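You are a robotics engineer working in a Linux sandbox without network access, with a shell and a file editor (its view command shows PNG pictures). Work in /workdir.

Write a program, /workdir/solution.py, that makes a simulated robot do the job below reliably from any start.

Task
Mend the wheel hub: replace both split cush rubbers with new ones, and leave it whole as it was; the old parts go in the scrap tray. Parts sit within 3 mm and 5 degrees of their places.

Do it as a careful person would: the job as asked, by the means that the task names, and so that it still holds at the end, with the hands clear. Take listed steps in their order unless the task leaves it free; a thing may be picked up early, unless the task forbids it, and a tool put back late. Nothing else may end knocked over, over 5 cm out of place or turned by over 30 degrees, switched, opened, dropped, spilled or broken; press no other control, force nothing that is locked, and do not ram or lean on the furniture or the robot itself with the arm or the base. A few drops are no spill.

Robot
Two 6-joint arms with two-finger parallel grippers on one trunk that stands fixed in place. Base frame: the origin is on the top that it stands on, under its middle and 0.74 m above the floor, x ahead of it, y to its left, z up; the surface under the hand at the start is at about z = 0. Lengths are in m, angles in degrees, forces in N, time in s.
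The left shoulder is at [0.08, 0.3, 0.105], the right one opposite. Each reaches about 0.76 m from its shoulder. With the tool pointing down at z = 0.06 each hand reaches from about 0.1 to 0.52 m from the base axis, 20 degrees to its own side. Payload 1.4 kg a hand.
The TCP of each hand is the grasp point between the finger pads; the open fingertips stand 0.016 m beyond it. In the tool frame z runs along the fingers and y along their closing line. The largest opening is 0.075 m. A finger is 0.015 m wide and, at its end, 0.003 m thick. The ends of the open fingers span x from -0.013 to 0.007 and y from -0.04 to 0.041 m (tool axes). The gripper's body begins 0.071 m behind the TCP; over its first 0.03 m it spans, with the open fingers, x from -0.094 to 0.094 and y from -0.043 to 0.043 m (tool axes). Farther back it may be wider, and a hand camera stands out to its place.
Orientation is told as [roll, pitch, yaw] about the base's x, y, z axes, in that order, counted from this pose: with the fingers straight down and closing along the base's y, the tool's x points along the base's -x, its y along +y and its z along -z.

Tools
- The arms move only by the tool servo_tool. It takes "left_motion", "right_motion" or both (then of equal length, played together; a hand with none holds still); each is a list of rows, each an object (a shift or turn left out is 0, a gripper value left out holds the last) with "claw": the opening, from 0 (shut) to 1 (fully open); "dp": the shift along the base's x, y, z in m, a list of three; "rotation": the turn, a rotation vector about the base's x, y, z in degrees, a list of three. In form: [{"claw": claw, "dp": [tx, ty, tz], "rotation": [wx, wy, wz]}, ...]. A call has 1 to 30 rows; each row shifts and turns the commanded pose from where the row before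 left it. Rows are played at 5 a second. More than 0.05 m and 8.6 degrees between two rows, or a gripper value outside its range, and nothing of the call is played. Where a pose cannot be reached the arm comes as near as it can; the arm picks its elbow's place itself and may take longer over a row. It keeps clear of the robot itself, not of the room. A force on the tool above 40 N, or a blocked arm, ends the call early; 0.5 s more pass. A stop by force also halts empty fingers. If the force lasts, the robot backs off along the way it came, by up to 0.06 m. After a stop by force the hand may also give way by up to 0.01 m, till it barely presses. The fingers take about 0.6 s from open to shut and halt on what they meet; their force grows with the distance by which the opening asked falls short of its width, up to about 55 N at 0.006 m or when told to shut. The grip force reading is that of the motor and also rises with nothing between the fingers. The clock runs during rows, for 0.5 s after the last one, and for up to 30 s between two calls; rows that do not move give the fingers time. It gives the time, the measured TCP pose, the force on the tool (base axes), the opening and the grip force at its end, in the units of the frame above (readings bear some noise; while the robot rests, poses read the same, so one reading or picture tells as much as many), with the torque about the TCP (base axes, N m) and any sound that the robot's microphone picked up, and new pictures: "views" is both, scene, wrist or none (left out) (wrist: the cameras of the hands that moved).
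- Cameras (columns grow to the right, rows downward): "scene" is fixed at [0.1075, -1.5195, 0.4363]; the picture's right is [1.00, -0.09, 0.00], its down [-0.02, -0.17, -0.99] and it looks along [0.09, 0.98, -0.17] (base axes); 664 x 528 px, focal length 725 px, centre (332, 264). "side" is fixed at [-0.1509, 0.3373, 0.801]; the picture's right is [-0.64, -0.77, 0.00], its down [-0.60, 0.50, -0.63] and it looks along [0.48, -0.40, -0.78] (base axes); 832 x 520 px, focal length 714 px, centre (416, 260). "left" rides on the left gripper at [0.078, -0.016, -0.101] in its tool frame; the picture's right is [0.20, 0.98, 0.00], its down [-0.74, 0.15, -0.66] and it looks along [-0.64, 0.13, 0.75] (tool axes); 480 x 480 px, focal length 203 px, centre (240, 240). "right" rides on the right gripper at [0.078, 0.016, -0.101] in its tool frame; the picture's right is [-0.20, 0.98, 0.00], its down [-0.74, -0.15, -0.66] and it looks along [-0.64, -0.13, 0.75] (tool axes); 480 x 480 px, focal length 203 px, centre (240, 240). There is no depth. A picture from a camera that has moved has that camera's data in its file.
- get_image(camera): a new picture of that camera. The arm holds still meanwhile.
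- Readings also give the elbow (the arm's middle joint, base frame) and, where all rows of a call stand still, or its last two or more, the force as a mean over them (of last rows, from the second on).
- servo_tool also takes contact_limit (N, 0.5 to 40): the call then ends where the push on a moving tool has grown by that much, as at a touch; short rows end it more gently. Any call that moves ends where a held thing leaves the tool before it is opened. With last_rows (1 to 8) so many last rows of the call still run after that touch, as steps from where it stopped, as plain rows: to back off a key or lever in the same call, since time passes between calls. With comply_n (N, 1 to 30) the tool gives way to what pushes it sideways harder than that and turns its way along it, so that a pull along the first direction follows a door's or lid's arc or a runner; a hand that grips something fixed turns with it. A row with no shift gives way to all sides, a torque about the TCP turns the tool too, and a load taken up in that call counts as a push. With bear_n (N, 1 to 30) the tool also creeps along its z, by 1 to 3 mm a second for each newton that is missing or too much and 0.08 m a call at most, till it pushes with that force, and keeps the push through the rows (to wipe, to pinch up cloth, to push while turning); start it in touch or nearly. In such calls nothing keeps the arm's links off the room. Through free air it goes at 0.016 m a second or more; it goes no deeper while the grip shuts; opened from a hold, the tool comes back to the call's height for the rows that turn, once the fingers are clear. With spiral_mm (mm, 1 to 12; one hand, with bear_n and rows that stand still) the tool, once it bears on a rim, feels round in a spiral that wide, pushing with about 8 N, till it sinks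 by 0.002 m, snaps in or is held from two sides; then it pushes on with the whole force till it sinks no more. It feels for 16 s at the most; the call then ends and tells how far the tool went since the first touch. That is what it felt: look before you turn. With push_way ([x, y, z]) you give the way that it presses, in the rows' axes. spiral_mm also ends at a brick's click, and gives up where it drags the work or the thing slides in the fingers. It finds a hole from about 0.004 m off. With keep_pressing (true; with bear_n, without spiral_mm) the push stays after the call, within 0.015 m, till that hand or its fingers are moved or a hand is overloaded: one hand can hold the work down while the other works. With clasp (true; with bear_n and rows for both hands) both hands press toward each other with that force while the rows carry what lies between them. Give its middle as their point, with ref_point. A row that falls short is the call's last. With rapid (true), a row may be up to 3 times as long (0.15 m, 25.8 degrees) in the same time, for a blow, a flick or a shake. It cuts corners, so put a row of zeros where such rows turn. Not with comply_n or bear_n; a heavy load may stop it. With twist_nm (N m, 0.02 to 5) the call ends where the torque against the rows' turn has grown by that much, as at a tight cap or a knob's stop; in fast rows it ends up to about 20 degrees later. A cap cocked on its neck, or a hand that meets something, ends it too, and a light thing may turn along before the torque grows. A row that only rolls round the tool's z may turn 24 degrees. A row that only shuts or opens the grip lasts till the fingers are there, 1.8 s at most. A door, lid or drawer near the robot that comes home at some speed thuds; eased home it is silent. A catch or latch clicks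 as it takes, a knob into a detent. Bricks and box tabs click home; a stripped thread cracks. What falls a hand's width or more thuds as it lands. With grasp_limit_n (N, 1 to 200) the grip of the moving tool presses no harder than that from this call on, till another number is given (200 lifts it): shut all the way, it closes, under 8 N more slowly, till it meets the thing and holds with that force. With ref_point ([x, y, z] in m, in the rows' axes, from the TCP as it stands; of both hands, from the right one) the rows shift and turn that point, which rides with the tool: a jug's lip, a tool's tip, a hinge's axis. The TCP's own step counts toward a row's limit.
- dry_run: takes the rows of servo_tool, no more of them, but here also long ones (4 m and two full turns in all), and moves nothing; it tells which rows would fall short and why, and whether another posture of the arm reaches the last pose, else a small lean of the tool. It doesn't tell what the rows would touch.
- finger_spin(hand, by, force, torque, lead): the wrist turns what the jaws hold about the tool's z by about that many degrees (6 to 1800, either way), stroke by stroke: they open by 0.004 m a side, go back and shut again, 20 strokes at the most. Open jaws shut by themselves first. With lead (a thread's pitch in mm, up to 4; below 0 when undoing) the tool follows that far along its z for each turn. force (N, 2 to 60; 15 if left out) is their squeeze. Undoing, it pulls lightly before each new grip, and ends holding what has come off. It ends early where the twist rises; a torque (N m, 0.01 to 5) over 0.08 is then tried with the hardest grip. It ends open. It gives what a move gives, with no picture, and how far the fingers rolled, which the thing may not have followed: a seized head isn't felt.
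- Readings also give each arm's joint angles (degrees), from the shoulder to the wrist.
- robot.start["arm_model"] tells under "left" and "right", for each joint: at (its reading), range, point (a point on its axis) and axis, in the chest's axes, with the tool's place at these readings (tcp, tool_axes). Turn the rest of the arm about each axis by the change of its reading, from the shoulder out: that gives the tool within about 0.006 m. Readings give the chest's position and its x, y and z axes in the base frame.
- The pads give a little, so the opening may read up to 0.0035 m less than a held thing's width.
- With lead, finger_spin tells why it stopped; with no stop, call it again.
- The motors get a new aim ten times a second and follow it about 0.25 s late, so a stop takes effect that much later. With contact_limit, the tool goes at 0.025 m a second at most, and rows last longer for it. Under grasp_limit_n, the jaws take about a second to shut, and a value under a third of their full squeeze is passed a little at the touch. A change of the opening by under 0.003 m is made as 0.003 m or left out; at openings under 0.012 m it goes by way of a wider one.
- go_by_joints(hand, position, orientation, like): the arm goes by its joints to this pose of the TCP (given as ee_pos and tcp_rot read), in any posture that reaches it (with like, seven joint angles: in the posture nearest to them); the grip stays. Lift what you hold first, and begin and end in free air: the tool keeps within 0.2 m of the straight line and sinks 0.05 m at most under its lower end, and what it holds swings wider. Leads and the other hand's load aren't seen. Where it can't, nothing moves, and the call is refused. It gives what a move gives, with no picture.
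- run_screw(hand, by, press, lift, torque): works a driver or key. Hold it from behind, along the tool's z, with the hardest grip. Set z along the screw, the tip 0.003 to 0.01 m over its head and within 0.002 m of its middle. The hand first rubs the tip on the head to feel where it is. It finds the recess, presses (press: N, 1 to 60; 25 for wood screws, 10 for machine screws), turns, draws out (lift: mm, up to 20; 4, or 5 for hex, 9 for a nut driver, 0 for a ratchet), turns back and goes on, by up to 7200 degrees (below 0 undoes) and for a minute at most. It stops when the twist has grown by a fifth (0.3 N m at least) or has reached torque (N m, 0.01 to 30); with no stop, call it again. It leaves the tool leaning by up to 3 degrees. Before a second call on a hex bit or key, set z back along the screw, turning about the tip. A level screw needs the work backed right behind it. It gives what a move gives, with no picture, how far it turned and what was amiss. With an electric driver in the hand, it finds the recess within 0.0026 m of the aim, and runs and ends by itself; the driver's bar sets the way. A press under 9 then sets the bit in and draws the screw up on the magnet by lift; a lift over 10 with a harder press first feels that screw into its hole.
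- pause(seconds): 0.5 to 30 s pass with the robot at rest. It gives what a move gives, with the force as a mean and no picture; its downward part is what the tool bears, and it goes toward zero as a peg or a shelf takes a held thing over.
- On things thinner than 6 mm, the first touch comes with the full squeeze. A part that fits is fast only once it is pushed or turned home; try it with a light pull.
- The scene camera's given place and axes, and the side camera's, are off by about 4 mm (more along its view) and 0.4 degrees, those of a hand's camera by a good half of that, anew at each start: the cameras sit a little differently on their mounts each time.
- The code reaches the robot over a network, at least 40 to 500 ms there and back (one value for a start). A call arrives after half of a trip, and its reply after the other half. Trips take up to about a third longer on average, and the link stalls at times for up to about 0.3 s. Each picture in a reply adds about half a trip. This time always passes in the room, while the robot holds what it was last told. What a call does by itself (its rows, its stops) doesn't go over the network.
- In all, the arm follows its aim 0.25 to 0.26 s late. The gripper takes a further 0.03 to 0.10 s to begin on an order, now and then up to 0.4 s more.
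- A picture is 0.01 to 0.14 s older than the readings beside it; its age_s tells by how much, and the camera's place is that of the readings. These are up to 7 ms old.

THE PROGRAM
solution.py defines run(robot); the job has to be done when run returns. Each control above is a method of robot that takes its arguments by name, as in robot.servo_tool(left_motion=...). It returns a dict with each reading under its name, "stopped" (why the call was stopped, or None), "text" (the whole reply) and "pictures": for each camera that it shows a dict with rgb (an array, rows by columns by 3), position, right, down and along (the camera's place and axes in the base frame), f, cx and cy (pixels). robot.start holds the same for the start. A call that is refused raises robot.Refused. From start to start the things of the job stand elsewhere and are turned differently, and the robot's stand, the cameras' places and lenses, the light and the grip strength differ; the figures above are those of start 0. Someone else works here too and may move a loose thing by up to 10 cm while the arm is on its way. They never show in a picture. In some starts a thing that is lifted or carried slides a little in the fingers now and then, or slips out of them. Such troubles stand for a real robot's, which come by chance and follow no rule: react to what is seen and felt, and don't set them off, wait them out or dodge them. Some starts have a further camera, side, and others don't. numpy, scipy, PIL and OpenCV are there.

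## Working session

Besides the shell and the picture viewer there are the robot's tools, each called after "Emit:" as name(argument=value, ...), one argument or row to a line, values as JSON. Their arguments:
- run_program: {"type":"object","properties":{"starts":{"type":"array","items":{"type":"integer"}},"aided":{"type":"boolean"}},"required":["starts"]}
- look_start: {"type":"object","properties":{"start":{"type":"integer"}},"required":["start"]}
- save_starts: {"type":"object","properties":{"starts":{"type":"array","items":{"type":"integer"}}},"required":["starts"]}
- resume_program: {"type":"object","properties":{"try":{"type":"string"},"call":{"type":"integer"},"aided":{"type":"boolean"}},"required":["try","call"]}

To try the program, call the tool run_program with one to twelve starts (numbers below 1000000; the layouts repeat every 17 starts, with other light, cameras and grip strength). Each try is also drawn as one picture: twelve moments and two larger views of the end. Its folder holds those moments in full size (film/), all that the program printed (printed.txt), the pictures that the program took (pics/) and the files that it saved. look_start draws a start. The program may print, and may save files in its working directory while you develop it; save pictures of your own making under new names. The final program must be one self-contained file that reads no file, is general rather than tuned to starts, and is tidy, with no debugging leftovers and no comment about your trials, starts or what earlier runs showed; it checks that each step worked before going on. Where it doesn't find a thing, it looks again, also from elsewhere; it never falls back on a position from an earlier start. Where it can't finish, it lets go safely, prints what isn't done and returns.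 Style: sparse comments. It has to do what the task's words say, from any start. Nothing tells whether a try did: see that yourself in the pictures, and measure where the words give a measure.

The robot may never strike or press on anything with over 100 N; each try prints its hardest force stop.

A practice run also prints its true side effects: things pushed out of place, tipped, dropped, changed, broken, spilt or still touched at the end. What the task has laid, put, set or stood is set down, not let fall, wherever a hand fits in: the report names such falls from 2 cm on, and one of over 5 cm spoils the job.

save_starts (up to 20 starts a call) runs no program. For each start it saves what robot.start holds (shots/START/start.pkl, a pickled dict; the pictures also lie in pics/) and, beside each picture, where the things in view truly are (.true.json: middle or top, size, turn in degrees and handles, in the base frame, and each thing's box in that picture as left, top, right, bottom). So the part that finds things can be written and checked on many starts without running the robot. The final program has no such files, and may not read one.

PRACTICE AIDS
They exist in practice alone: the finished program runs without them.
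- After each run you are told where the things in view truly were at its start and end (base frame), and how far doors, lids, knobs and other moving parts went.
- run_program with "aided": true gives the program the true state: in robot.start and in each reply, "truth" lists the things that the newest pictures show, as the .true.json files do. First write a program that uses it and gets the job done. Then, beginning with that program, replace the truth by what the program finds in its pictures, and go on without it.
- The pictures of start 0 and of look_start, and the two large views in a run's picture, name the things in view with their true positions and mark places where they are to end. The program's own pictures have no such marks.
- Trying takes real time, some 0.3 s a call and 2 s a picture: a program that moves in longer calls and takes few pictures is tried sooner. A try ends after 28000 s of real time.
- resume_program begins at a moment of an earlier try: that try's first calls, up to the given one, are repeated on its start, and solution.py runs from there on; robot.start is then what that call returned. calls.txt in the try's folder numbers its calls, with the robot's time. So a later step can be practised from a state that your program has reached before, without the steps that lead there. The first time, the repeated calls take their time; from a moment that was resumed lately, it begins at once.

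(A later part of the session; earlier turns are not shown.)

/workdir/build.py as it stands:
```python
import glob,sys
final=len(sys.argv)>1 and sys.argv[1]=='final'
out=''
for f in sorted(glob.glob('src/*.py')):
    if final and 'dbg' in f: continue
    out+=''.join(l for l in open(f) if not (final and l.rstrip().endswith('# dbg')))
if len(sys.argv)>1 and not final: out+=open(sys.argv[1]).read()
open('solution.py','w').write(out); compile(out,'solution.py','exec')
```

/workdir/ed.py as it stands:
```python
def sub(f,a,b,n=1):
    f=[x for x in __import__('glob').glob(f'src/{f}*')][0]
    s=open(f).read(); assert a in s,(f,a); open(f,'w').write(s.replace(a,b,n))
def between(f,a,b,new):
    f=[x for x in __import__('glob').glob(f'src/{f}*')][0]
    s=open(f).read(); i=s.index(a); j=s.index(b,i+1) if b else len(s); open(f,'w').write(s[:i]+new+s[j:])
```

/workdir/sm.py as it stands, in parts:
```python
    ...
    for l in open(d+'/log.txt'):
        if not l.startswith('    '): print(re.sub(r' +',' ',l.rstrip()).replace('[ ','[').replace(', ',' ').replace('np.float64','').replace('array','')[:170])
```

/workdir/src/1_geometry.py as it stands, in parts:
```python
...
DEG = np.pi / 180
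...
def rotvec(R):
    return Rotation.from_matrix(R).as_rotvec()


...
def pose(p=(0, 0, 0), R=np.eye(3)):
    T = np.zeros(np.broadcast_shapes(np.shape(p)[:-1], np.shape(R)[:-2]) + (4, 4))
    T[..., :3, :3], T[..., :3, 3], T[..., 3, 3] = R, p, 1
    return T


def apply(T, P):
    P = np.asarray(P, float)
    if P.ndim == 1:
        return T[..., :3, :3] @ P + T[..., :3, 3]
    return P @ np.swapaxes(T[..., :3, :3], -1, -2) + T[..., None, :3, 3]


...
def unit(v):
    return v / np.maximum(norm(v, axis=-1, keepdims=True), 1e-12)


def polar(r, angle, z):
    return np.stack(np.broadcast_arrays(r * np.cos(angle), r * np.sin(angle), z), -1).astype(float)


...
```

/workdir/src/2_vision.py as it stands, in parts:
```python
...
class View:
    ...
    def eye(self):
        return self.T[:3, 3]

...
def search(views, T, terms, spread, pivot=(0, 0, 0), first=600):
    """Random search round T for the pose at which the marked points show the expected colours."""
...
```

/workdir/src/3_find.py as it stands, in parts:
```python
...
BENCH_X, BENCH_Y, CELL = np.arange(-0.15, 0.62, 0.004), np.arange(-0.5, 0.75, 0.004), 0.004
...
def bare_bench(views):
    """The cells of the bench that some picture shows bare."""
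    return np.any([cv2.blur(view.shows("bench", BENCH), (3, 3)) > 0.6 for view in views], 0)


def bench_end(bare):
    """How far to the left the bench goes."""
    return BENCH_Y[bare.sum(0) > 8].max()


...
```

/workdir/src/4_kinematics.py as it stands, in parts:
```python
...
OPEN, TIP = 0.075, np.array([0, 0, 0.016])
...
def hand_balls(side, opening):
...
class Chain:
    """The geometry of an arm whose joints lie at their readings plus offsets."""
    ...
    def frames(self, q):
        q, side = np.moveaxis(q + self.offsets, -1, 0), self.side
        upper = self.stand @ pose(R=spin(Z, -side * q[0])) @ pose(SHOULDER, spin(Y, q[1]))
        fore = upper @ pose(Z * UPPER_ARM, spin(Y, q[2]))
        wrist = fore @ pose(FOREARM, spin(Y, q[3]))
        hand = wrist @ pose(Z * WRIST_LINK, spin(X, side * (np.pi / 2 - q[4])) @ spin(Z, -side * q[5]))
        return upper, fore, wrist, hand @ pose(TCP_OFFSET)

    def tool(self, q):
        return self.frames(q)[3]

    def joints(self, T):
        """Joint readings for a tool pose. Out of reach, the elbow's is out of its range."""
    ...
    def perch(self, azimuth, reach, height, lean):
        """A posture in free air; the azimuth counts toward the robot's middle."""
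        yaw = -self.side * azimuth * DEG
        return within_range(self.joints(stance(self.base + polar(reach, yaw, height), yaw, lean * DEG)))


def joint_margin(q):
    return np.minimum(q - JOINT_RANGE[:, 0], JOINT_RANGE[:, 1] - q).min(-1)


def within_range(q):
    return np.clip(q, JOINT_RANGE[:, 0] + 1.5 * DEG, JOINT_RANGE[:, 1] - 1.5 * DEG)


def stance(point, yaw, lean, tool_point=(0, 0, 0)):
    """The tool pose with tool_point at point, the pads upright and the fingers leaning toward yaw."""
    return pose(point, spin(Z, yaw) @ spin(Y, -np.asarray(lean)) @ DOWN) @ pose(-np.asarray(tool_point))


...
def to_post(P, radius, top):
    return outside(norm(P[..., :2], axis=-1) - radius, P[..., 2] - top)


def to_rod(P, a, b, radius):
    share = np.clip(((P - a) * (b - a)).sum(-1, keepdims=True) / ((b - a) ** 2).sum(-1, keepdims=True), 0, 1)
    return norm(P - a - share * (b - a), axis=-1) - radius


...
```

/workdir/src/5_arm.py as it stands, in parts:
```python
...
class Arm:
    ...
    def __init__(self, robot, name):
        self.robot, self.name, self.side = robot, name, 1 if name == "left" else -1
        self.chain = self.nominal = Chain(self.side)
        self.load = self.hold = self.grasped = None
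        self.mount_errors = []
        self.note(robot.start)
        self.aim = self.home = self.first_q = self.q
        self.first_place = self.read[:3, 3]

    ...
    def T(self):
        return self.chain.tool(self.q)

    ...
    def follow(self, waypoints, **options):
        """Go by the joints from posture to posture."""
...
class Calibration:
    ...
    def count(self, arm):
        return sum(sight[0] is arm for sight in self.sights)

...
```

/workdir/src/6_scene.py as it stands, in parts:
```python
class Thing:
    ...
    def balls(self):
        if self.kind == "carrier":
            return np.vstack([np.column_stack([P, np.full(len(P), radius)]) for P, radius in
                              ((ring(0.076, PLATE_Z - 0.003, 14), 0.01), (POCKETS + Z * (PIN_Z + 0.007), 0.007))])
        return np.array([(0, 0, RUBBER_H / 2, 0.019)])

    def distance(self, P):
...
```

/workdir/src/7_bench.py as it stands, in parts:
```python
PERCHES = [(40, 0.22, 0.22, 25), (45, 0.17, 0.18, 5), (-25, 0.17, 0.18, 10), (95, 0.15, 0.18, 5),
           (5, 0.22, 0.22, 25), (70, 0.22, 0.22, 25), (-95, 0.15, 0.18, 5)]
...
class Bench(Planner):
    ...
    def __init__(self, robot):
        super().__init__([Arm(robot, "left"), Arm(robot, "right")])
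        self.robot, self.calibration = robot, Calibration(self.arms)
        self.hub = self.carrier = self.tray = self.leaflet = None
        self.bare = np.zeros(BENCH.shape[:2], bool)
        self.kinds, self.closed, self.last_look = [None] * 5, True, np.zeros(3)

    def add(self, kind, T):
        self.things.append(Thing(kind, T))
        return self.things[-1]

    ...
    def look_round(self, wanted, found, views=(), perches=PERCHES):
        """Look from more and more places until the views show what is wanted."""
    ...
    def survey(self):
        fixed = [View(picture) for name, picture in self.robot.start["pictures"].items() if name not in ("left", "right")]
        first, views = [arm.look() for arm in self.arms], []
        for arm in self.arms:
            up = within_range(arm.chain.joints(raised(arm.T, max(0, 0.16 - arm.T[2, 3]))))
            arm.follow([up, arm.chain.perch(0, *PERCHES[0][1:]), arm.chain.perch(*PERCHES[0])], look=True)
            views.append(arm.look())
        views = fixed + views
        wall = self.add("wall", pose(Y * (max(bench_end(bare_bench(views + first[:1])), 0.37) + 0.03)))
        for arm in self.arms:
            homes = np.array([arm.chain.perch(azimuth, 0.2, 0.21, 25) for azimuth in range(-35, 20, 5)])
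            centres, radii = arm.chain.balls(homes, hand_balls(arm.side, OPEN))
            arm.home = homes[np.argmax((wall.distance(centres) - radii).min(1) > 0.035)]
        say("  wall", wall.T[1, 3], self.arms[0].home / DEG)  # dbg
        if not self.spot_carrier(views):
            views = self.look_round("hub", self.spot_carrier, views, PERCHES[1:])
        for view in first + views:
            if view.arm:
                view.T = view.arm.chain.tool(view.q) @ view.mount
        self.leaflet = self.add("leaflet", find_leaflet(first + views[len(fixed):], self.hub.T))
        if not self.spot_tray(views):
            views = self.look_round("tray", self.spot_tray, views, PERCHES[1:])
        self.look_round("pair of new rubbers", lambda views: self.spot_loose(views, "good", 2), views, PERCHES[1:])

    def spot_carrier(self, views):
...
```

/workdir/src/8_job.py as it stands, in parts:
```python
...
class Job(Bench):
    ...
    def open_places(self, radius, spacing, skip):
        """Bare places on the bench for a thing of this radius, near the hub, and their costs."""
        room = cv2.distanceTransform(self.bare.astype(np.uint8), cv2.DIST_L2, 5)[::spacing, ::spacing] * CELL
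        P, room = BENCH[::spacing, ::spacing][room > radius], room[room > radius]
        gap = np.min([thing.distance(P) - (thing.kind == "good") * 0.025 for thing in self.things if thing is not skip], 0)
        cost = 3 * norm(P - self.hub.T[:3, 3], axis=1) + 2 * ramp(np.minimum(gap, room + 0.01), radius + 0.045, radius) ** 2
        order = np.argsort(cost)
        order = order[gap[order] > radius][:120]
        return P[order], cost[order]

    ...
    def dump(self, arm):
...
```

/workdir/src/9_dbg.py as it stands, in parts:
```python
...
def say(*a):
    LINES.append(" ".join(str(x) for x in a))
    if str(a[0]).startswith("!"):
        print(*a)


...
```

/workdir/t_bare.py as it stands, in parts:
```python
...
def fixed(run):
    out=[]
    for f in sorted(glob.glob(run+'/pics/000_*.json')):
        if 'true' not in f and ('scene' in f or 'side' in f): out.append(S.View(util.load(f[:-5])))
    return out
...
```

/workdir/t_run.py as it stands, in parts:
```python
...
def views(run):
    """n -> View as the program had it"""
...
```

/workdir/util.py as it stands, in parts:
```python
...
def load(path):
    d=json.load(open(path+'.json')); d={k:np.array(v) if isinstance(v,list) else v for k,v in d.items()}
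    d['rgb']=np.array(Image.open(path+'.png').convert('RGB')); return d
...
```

View /workdir/v/m.png

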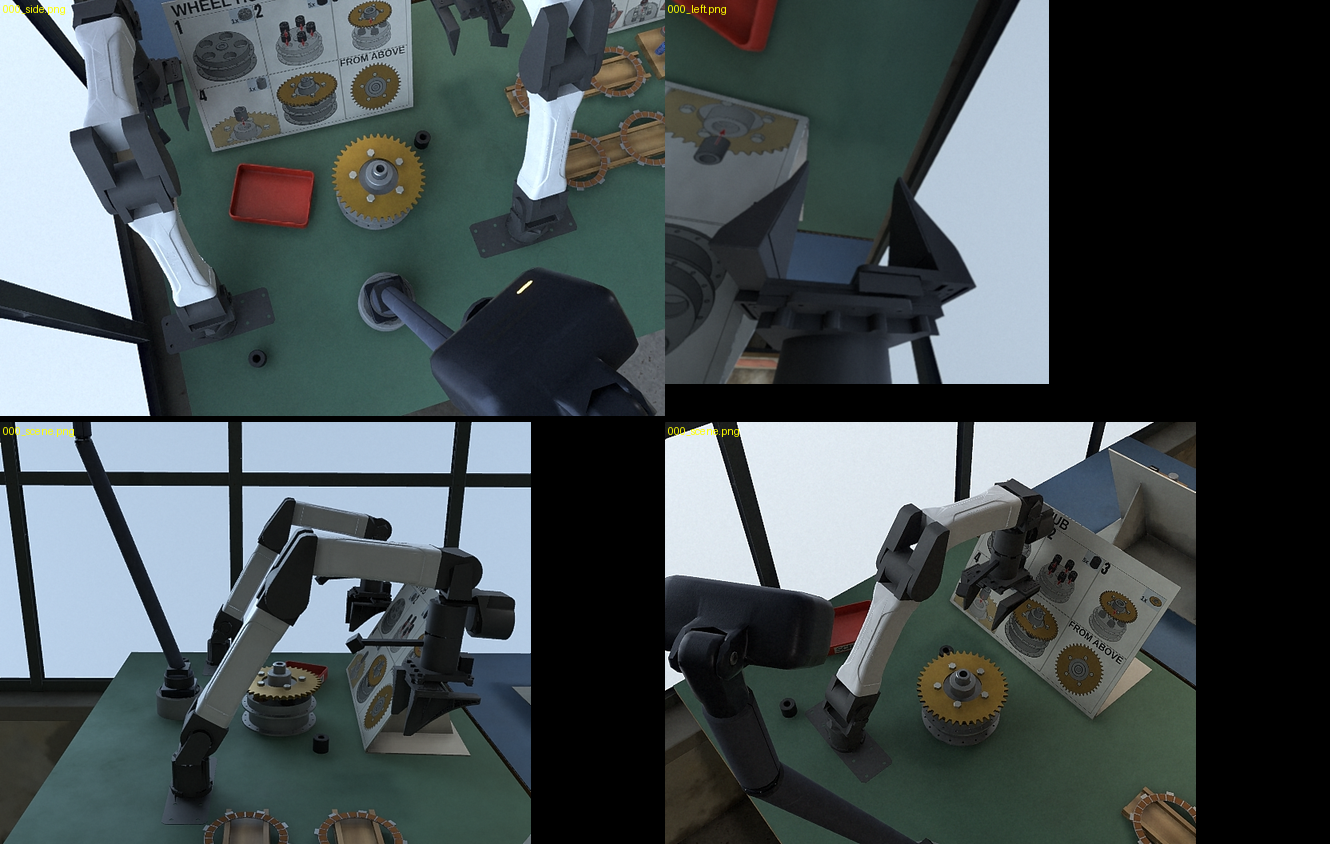

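```bash
cd /workdir && python3 - <<'E'
import numpy as np, util, solution as S, t_bare, cv2
vs=t_bare.fixed('runs/022_start48'); sc,si=vs
def ray(v,u): return S.unit(v.T[:3,:3]@np.r_[(np.array(u)-v.centre)/v.f,1])
def runs(line): 
    d=np.diff((line<110).astype(int)); return np.nonzero(d)[0]+.5
print('scene',runs(sc.image[30,:,1]), 'side',runs(si.image[:,10,1]),runs(si.image[:,120,1]))
for a in (286.5,302.5):
  for b in runs(si.image[:,10,1])[-2:]:
    r1=ray(sc,(a,30))[:2]; r2=ray(si,(10,b))[:2]
    t=np.linalg.solve(np.array([r1,-r2]).T,(si.eye-sc.eye)[:2]); print(a,b,sc.eye[:2]+t[0]*r1)
for v in vs: print(S.bench_end(S.bare_bench([v])))
E
cat > t_wall.py <<'E'
import sys,glob,re,numpy as np, solution as S, t_run, t_bare
for run in [r for p in sys.argv[1:] for r in sorted(glob.glob(f'runs/{p}*'))]:
    V=t_run.views(run); F=t_bare.fixed(run)
    hub=float(re.search(r'sprocke \[[^,]*, ([^,]*)',open(run+'/log.txt').read()).group(1))
    def e(v):
        b=S.bare_bench([v]); return round(S.bench_end(b)-hub,3) if (b.sum(0)>8).any() else None
    print(run[5:],int(run.split('start')[1])%17,hub,'fixed',[e(v) for v in F],[(n,V[n].file[-5:][0],e(V[n])) for n in sorted(V)[:3]])
E
python3 t_wall.py 020 021 022 | sed 's/np.float64//g' | sort -k2 -n
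```

```text
scene [  0.5  21.5  94.5 117.5 285.5 302.5 566.5 586.5] side [352.5 398.5] [ 25.5 156.5 240.5 385.5 419.5]
286.5 352.5 [0.0909 0.4284]
286.5 398.5 [0.0868 0.4997]
302.5 352.5 [0.1221 0.4761]
302.5 398.5 [0.119  0.5618]
0.34400000000000075
0.36800000000000077
020_start17 0 0.0 fixed [(0.416), (0.424)] [(0, 'r', (-0.068)), (1, '_', (0.428)), (2, 'r', (0.408))]
021_start34 0 0.0 fixed [(0.404), (0.416)] [(0, 'r', (-0.072)), (1, '_', (0.428)), (2, 'r', (0.416))]
021_start35 1 0.0 fixed [(0.428), (0.42)] [(0, 'r', (-0.036)), (1, '_', (0.428)), (2, 'r', (0.416))]
021_start36 2 -0.05 fixed [(0.434), (0.43)] [(0, 'r', (-0.002)), (1, '_', (0.426)), (2, 'r', (0.414))]
021_start37 3 0.0 fixed [(0.42), (0.416)] [(0, 'r', (-0.064)), (1, '_', (0.424)), (2, 'r', (0.392))]
020_start21 4 -0.05 fixed [(0.418), (0.426)] [(0, 'r', (0.014)), (1, '_', (0.434)), (2, 'r', (0.414))]
021_start38 4 -0.05 fixed [(0.426), (0.422)] [(0, 'r', (0.006)), (1, '_', (0.434)), (2, 'r', (0.41))]
020_start22 5 -0.05 fixed [(0.45), (0.406)] [(0, 'r', (-0.006)), (1, '_', (0.422)), (2, 'r', (0.41))]
021_start39 5 -0.05 fixed [(0.414), (0.426)] [(0, 'r', (-0.006)), (1, '_', (0.422)), (2, 'r', (0.406))]
020_start23 6 -0.05 fixed [(0.43), (0.406)] [(0, 'r', (0.002)), (1, '_', (0.422)), (2, 'r', (0.41))]
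021_start23 6 -0.05 fixed [(0.43), (0.406)] [(0, 'r', (0.002)), (1, '_', (0.426)), (2, 'r', (0.41))]
021_start40 6 -0.05 fixed [(0.418), (0.418)] [(0, 'r', (-0.002)), (1, '_', (0.426)), (2, 'r', (0.406))]
020_start24 7 -0.05 fixed [(0.418), (0.426)] [(0, 'r', (-0.006)), (1, '_', (0.422)), (2, 'r', (0.406))]
021_start24 7 -0.05 fixed [(0.418), (0.426)] [(0, 'r', (-0.01)), (1, '_', (0.426)), (2, 'r', (0.406))]
021_start41 7 -0.05 fixed [(0.426), (0.422)] [(0, 'r', (-0.01)), (1, '_', (0.422)), (2, 'r', (0.418))]
020_start25 8 0.2 fixed [(0.412), (0.424)] [(0, 'r', (-0.192)), (1, '_', (0.22)), (2, 'r', (0.4))]
022_start42 8 0.2 fixed [(0.416), (0.404)] [(0, 'r', (-0.188)), (1, '_', (0.216)), (2, 'r', (0.364))]
020_start26 9 0.0 fixed [(0.42), (0.424)] [(0, 'r', (-0.08)), (1, '_', (0.424)), (2, 'r', (0.412))]
022_start43 9 0.0 fixed [(0.412), (0.416)] [(0, 'r', (-0.08)), (1, '_', (0.424)), (2, 'r', (0.416))]
020_start27 10 0.15 fixed [(0.434), (0.422)] [(0, 'r', (-0.146)), (1, '_', (0.23)), (2, 'r', (0.482))]
022_start44 10 0.15 fixed [(0.426), (0.414)] [(0, 'r', (-0.146)), (1, '_', (0.226)), (2, 'r', (0.502))]
020_start28 11 -0.05 fixed [(0.422), (0.402)] [(0, 'r', (-0.01)), (1, '_', (0.43)), (2, 'r', (0.414))]
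022_start45 11 -0.05 fixed [(0.426), (0.434)] [(0, 'r', (-0.01)), (1, '_', (0.43)), (2, 'r', (0.414))]
022_start46 12 -0.05 fixed [(0.438), (0.442)] [(0, 'r', (-0.026)), (1, '_', (0.426)), (2, 'r', (0.418))]
022_start47 13 -0.05 fixed [(0.418), (0.418)] [(0, 'r', (-0.022)), (1, '_', (0.426)), (2, 'r', (0.414))]
020_start31 14 -0.05 fixed [(0.43), (0.406)] [(0, 'r', (-0.046)), (1, '_', (0.426)), (2, 'r', (0.414))]
022_start48 14 -0.05 fixed [(0.394), (0.418)] [(0, 'r', (-0.046)), (1, '_', (0.426)), (2, 'r', (0.41))]
021_start32 15 0.05 fixed [(0.41), (0.426)] [(0, 'r', (-0.094)), (1, '_', (0.394)), (2, 'r', (0.474))]
022_start49 15 0.05 fixed [(0.418), (0.406)] [(0, 'r', (-0.098)), (1, '_', (0.386)), (2, 'r', (0.47))]
021_start33 16 -0.05 fixed [(0.426), (0.426)] [(0, 'r', (0.006)), (1, '_', (0.426)), (2, 'r', (0.414))]
```

```bash
cd /workdir && python3 - <<'E'
from ed import *
sub('3','''def bench_end(bare):
    """How far to the left the bench goes."""
    return BENCH_Y[bare.sum(0) > 8].max()
''','''def bench_end(views):
    """How far to the left the bench goes, by the three views that show the most of it."""
    ends = [BENCH_Y[bare_bench([view]).sum(0) > 8].max(initial=0) for view in views]
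    return np.median(sorted(ends)[-3:])
''')
between('7','''        wall = self.add("wall"''','''        self.leaflet =''','''        wall = self.add("wall", pose(Y * NEAREST_WALL))
        if not self.spot_carrier(views):
            views = self.look_round("hub", self.spot_carrier, views, PERCHES[1:])
        for view in first + views[len(fixed):]:
            view.T = view.arm.chain.tool(view.q) @ view.mount
        sure = fixed + [view for view in first + views[len(fixed):] if self.calibration.count(view.arm)]
        wall.T = pose(Y * max(bench_end(sure) + WINDOW_GAP, NEAREST_WALL))
        for arm in self.arms:
            homes = np.array([arm.chain.perch(azimuth, 0.2, 0.21, 25) for azimuth in range(-35, 20, 5)])
            centres, radii = arm.chain.balls(homes, hand_balls(arm.side, OPEN))
            arm.home = homes[np.argmax((wall.distance(centres) - radii).min(1) > 0.07)]
        say("  wall", wall.T[1, 3], self.arms[0].home / DEG)  # dbg
''')
sub('7','''YAWS =''','''NEAREST_WALL, WINDOW_GAP = 0.45, 0.085  # A window stands past the left edge of the bench.
YAWS =''')
sub('7','''            arm.follow([up, arm.chain.perch(0, *PERCHES[0][1:]), arm.chain.perch(*PERCHES[0])], look=True)
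''','''            arm.home = arm.chain.perch(0, *PERCHES[0][1:])
            arm.follow([up, arm.home, arm.chain.perch(*PERCHES[0])], look=True)
''')
sub('5','self.aim = self.home = self.first_q = self.q','self.aim = self.home = self.first_q = self.q')
sub('8','''        room = cv2.distanceTransform(self.bare.astype(np.uint8), cv2.DIST_L2, 5)[::spacing, ::spacing] * CELL
''','''        room = cv2.distanceTransform(np.pad(self.bare, 1).astype(np.uint8), cv2.DIST_L2, 5)[1:-1:spacing, 1:-1:spacing] * CELL
''')
E
cat > e_dry.py <<'E'


def run(robot):
    job = Job(robot)
    arm = job.arms[0]
    rng = np.random.default_rng(0)
    out = []
    while len(out) < 700:
        r, z, az = rng.uniform(0.05, 0.17), rng.uniform(0.015, 0.16), rng.uniform(-60, 20) * DEG
        yaw = az + rng.uniform(-np.pi, np.pi)
        T = stance(arm.nominal.base + polar(r, az, z), yaw, rng.uniform(-40, 40) * DEG)
        q = arm.nominal.joints(T)
        if joint_margin(q) < 2 * DEG:
            continue
        mid = within_range(arm.nominal.joints(pose(polar(0.1, az, 0.03)) @ T))
        qs = np.vstack([np.linspace(arm.q, mid, 8), np.linspace(mid, q, 6)[1:]])
        poses = arm.nominal.tool(qs)
        rows = [{"dp": (b - a)[:3, 3].tolist(), "rotation": (rotvec(b[:3, :3] @ a[:3, :3].T) / DEG).tolist()} for a, b in zip(poses, poses[1:])]
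        rows[0]["claw"] = 0.56
        reply = robot.dry_run(left_motion=rows)
        out.append((qs, {k: v for k, v in reply.items() if k != "pictures"}))
    pickle.dump(out, open("dry.pkl", "wb"))
    print(out[0][1].keys())
E
python3 build.py e_dry.py
```

```text
(no output)
```

Emit:
run_program(
  starts=[48],
  aided=true,
)

```text
start 48: the program ran to its end; ended at 121 s after 700 calls; force stops 0; side effects: none; picture: runs/023_start48/film.png
truly, at the start (base frame, m): cush rubber middle [0.285, -0.173, 0.014], turned 21.0 degrees; cush rubber middle [-0.027, 0.246, 0.014], turned -148.0 degrees; cush rubber middle [0.224, -0.094, 0.062], turned -90.0 degrees; sprocket carrier middle [0.21, -0.05, 0.082], turned -90.0 degrees; axle spacer middle [0.21, -0.05, 0.112], turned -90.0 degrees; split cush rubber middle [0.173, -0.077, 0.062], turned -90.0 degrees; scrap tray top [0.257, 0.143, 0.004], turned 66.0 degrees; cork friction plate middle [0.315, -0.45, 0.016], turned -12.0 degrees; scrap tray middle [0.257, 0.143, 0.015], turned 66.0 degrees; ribbed board middle [0.315, -0.53, 0.007], turned -90.0 degrees; wheel hub leaflet middle [0.472, 0.021, 0.133], turned -93.0 degrees; cork friction plate middle [0.155, -0.45, 0.016], turned -64.0 degrees; wheel hub middle [0.21, -0.05, 0.033], turned -90.0 degrees; cork friction plate middle [0.315, -0.61, 0.016], turned -38.0 degrees; ribbed board middle [0.155, -0.53, 0.007], turned -90.0 degrees; cork friction plate middle [0.155, -0.61, 0.016], turned -90.0 degrees
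truly, at the end (base frame, m): cush rubber middle [0.285, -0.173, 0.014], turned 21.0 degrees; cush rubber middle [-0.027, 0.246, 0.014], turned -148.0 degrees; cush rubber middle [0.224, -0.094, 0.062], turned -90.0 degrees; sprocket carrier middle [0.21, -0.05, 0.082], turned -90.0 degrees; axle spacer middle [0.21, -0.05, 0.112], turned -90.0 degrees; split cush rubber middle [0.173, -0.077, 0.062], turned -90.0 degrees; scrap tray top [0.257, 0.143, 0.004], turned 66.0 degrees; cork friction plate middle [0.315, -0.45, 0.016], turned -12.0 degrees; scrap tray middle [0.257, 0.143, 0.015], turned 66.0 degrees; ribbed board middle [0.315, -0.53, 0.007], turned -90.0 degrees; wheel hub leaflet middle [0.472, 0.021, 0.133], turned -93.0 degrees; cork friction plate middle [0.155, -0.45, 0.016], turned -64.0 degrees; wheel hub middle [0.21, -0.05, 0.033], turned -90.0 degrees; cork friction plate middle [0.315, -0.61, 0.016], turned -38.0 degrees; ribbed board middle [0.155, -0.53, 0.007], turned -90.0 degrees; cork friction plate middle [0.155, -0.61, 0.016], turned -90.0 degrees
dict_keys(['stopped', 'text', 'every row is in reach', 'truth'])
```

```bash
cd /workdir && cat > t_dry.py <<'E'
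import pickle,re,collections,numpy as np, solution as S
D=pickle.load(open('runs/023_start48/dry.pkl','rb'))
c=collections.Counter(re.sub(r'-?\d+\.?\d*','N',r['text'].split('\n')[-1] if 0 else r['text'])[:170] for q,r in D)
for k,n in c.most_common(8): print(n,repr(k))
print([r['text'] for q,r in D if 'every row' not in r['text']][:2])
E
python3 t_dry.py | cut -c1-1200
```

```text
323 'every row is in reach'
89 "left hand would fall short: row N (row N: the arm would meet the robot's body; short by N m and N degrees; no clear posture reaches the last pose from here; it does with "
61 "left hand would fall short: row N, N, N (row N: the arm would meet the robot's body; short by N m and N degrees; no clear posture reaches the last pose from here)"
58 "left hand would fall short: row N, N (row N: the arm would meet the robot's body; short by N m and N degrees; no clear posture reaches the last pose from here)"
42 "left hand would fall short: row N, N, N, N (row N: the arm would meet the robot's body; short by N m and N degrees; no clear posture reaches the last pose from here)"
38 "left hand would fall short: row N (row N: the arm would meet the robot's body; short by N m and N degrees; no clear posture reaches the last pose from here)"
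30 "left hand would fall short: row N, N (row N: the arm would meet the robot's body; short by N m and N degrees; no clear posture reaches the last pose from here; it does wi"
20 "left hand would fall short: row N, N, N, N, N (row N: the arm would meet the robot's body; short by N m and N degrees; no clear posture reaches the last pose from here)"
["left hand would fall short: row 9, 10, 11, 12 (row 9: the arm would meet the robot's body; short by 0.009 m and 0.0 degrees; no clear posture reaches the last pose from here)", "left hand would fall short: row 10, 11, 12 (row 10: the arm would meet the robot's body; short by 0.013 m and 0.0 degrees; no clear posture reaches the last pose from here)"]
```

```bash
cd /workdir && cat >> t_dry.py <<'E'
np.set_printoptions(precision=3,suppress=True,linewidth=200)
Q=[];L=[]
for qs,r in D:
    m=re.search(r'fall short: row (\d+)',r['text']); first=int(m.group(1)) if m else 99
    if m and 'body' not in r['text']: continue
    for i in range(7,13):
        if i<=first: Q.append(qs[i]); L.append(i==first)
Q=np.array(Q);L=np.array(L); print(len(Q),L.sum())
ch=S.Chain(1); hand=S.hand_balls(1,.042); P,rad=ch.balls(Q,hand); n=len(hand)
post=(S.to_post(P-ch.base,.05,.15)-rad)[:,-n:].min(1); rod=(S.to_rod(P,P[:,:1],P[:,4:5],.035)-rad)[:,-n:].min(1)
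own=np.minimum(post,rod)
print('blocked own pct',np.percentile(own[L],[0,50,80,90,95,99,100])); print('free',np.percentile(own[~L],[0,1,5,10,20,50]))
for lim in (0,.005,.01,.015,.02,.025,.03,.04): print(lim,'blocked passing',(own[L]>lim).sum(),'free rejected',(own[~L]<lim).sum())
k=np.argsort(-own*L)[:14]
for i in k:
    g=np.minimum(S.to_post(P[i]-ch.base,.05,.15),S.to_rod(P[i],P[i,:1],P[i,4:5],.035))-rad; j=g[-n:].argmin()
    print((Q[i]/S.DEG).round(),round(post[i],3),round(rod[i],3),hand[j],P[i,-n:][j]-ch.base)
pickle.dump((Q,L),open('v/dry.pkl','wb'))
E
python3 t_dry.py | tail -26
```

```text
["left hand would fall short: row 9, 10, 11, 12 (row 9: the arm would meet the robot's body; short by 0.009 m and 0.0 degrees; no clear posture reaches the last pose from here)", "left hand would fall short: row 10, 11, 12 (row 10: the arm would meet the robot's body; short by 0.013 m and 0.0 degrees; no clear posture reaches the last pose from here)"]
3637 375
blocked own pct [-0.022  0.007  0.018  0.023  0.027  0.042  0.047]
free [-0.018  0.001  0.012  0.021  0.034  0.063]
0 blocked passing 240 free rejected 28
0.005 blocked passing 199 free rejected 67
0.01 blocked passing 159 free rejected 128
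0.015 blocked passing 104 free rejected 205
0.02 blocked passing 57 free rejected 301
0.025 blocked passing 29 free rejected 406
0.03 blocked passing 12 free rejected 546
0.04 blocked passing 6 free rejected 865
[ 93.  -1. 135.  71. 109. -35.] 0.048 0.047 [ 0.08  -0.016 -0.105  0.02 ] [ 0.071 -0.091  0.186]
[ 71. -14. 147.  56. 108. -63.] 0.045 0.076 [-0.02  -0.033 -0.058  0.02 ] [ 0.073 -0.089  0.072]
[ 94.  -7. 143.  62. 112. -50.] 0.045 0.068 [-0.012 -0.031 -0.033  0.018] [ 0.047 -0.102  0.059]
[ 66. -10. 145.  62. 119. -57.] 0.044 0.067 [-0.02  -0.033 -0.058  0.02 ] [ 0.091 -0.069  0.084]
[ 64. -13. 147.  62. 121. -61.] 0.041 0.064 [-0.062 -0.033 -0.06   0.022] [ 0.072 -0.087  0.066]
[ 84.  11. 134.  66. 110. -29.] 0.051 0.04 [ 0.08  -0.016 -0.105  0.02 ] [ 0.075 -0.094  0.158]
[ 77. -16. 140.  66. 100. -44.] 0.039 0.049 [-0.012 -0.031 -0.033  0.018] [ 0.045 -0.097  0.076]
[ 66. -27. 145.  62.  90. -59.] 0.035 0.064 [-0.02  -0.033 -0.058  0.02 ] [ 0.047 -0.094  0.098]
[ 88.   8. 129.  74. 107. -25.] 0.052 0.034 [ 0.08  -0.016 -0.105  0.02 ] [ 0.057 -0.101  0.186]
[-61. -21. 148.  61.  72.  65.] 0.032 0.061 [-0.02   0.033 -0.058  0.02 ] [0.081 0.062 0.084]
[  8. -28. 146.  62.  90. -58.] 0.03 0.061 [-0.02  -0.033 -0.058  0.02 ] [ 0.1   -0.012  0.094]
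[  69.  -41.  155.   49.  104. -116.] 0.03 0.07 [-0.066 -0.03  -0.085  0.025] [ 0.051 -0.092  0.101]
[-17. -24. 145.  62.  87.  43.] 0.03 0.065 [-0.012  0.031 -0.033  0.018] [0.095 0.023 0.065]
[ 63. -29. 146.  62.  90. -63.] 0.029 0.06 [-0.02  -0.033 -0.058  0.02 ] [ 0.05  -0.086  0.094]
```

```bash
cd /workdir && cat > t_dry2.py <<'E'
import pickle,numpy as np, solution as S
from scipy.optimize import differential_evolution
np.set_printoptions(precision=3,suppress=True,linewidth=200)
Q,L=pickle.load(open('v/dry.pkl','rb'))
ch=S.Chain(1); hand=S.hand_balls(1,.042); P,rad=ch.balls(Q,hand); n=len(hand)
own=np.minimum(S.to_post(P-ch.base,.05,.15),S.to_rod(P,P[:,:1],P[:,4:5],.035))-rad
keep=own[:,-n:].min(1)<.07; Q,L=Q[keep],L[keep]; F=ch.frames(Q); T=F[3]; a=F[0][:,:3,3]; b=F[1][:,:3,3]
def gap(x):
    H=np.vstack([hand,[(x[3],x[4],x[5],x[6]),(x[3],-x[4],x[5],x[6])]])
    P=S.apply(T,H[:,:3])
    return (np.minimum(S.to_post(P-ch.base,x[0],x[1]),S.to_rod(P,a[:,None],b[:,None],x[2]))-H[:,3]).min(1)
def loss(x):
    g=gap(x)/.003; return (3*np.logaddexp(0,g[L]).sum()+np.logaddexp(0,-g[~L]).sum())/len(g)
r=differential_evolution(loss,[(.03,.1),(.05,.2),(.02,.08),(-.1,.05),(0,.1),(-.14,-.03),(.01,.06)],seed=0,maxiter=60,popsize=10,tol=1e-3)
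g=gap(r.x); print(r.x,r.fun,len(L),L.sum()); print(np.percentile(g[L],[50,90,95,99,100]),np.percentile(g[~L],[0,1,5,10]))
E
time python3 t_dry2.py
```

```text
[ 0.08   0.1    0.04  -0.076  0.    -0.049  0.053] 0.30719973815503193 2242 375
[-0.01  -0.001  0.002  0.016  0.026] [-0.03  -0.014 -0.002  0.003]
real	0m14.590s
user	0m16.045s
sys	0m0.048s
```

```bash
cd /workdir && ls && wc -l src/*.py && cat build.py ed.py
```

```text
base.py
build.py
crop.py
e_bias.py
e_cal.py
e_drop.py
e_dry.py
e_ins.py
e_pull.py
e_push.py
e_survey.py
ed.py
fitdim.py
fitfing.py
lg.py
mont.py
pics
runs
shots
sm.py
solution.py
src
src_v1
start0
t_bare.py
t_cal.py
t_cal2.py
t_cal3.py
t_cal4.py
t_cal5.py
t_cal6.py
t_col.py
t_dry.py
t_dry2.py
t_edge.py
t_fk.py
t_held.py
t_kinds.py
t_kinds2.py
t_mask.py
t_rub.py
t_run.py
t_shape.py
t_slide.py
t_sq.py
t_sq2.py
t_survey.py
t_tray.py
t_truth.py
t_wall.py
util.py
v
vis.py
  114 src/1_geometry.py
  269 src/2_vision.py
  195 src/3_find.py
  111 src/4_kinematics.py
  182 src/5_arm.py
  103 src/6_scene.py
  217 src/7_bench.py
  428 src/8_job.py
  121 src/9_dbg.py
 1740 total
import glob,sys
final=len(sys.argv)>1 and sys.argv[1]=='final'
out=''
for f in sorted(glob.glob('src/*.py')):
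    if final and 'dbg' in f: continue
    out+=''.join(l for l in open(f) if not (final and l.rstrip().endswith('# dbg')))
if len(sys.argv)>1 and not final: out+=open(sys.argv[1]).read()
open('solution.py','w').write(out); compile(out,'solution.py','exec')
def sub(f,a,b,n=1):
    f=[x for x in __import__('glob').glob(f'src/{f}*')][0]
    s=open(f).read(); assert a in s,(f,a); open(f,'w').write(s.replace(a,b,n))
def between(f,a,b,new):
    f=[x for x in __import__('glob').glob(f'src/{f}*')][0]
    s=open(f).read(); i=s.index(a); j=s.index(b,i+1) if b else len(s); open(f,'w').write(s[:i]+new+s[j:])
```

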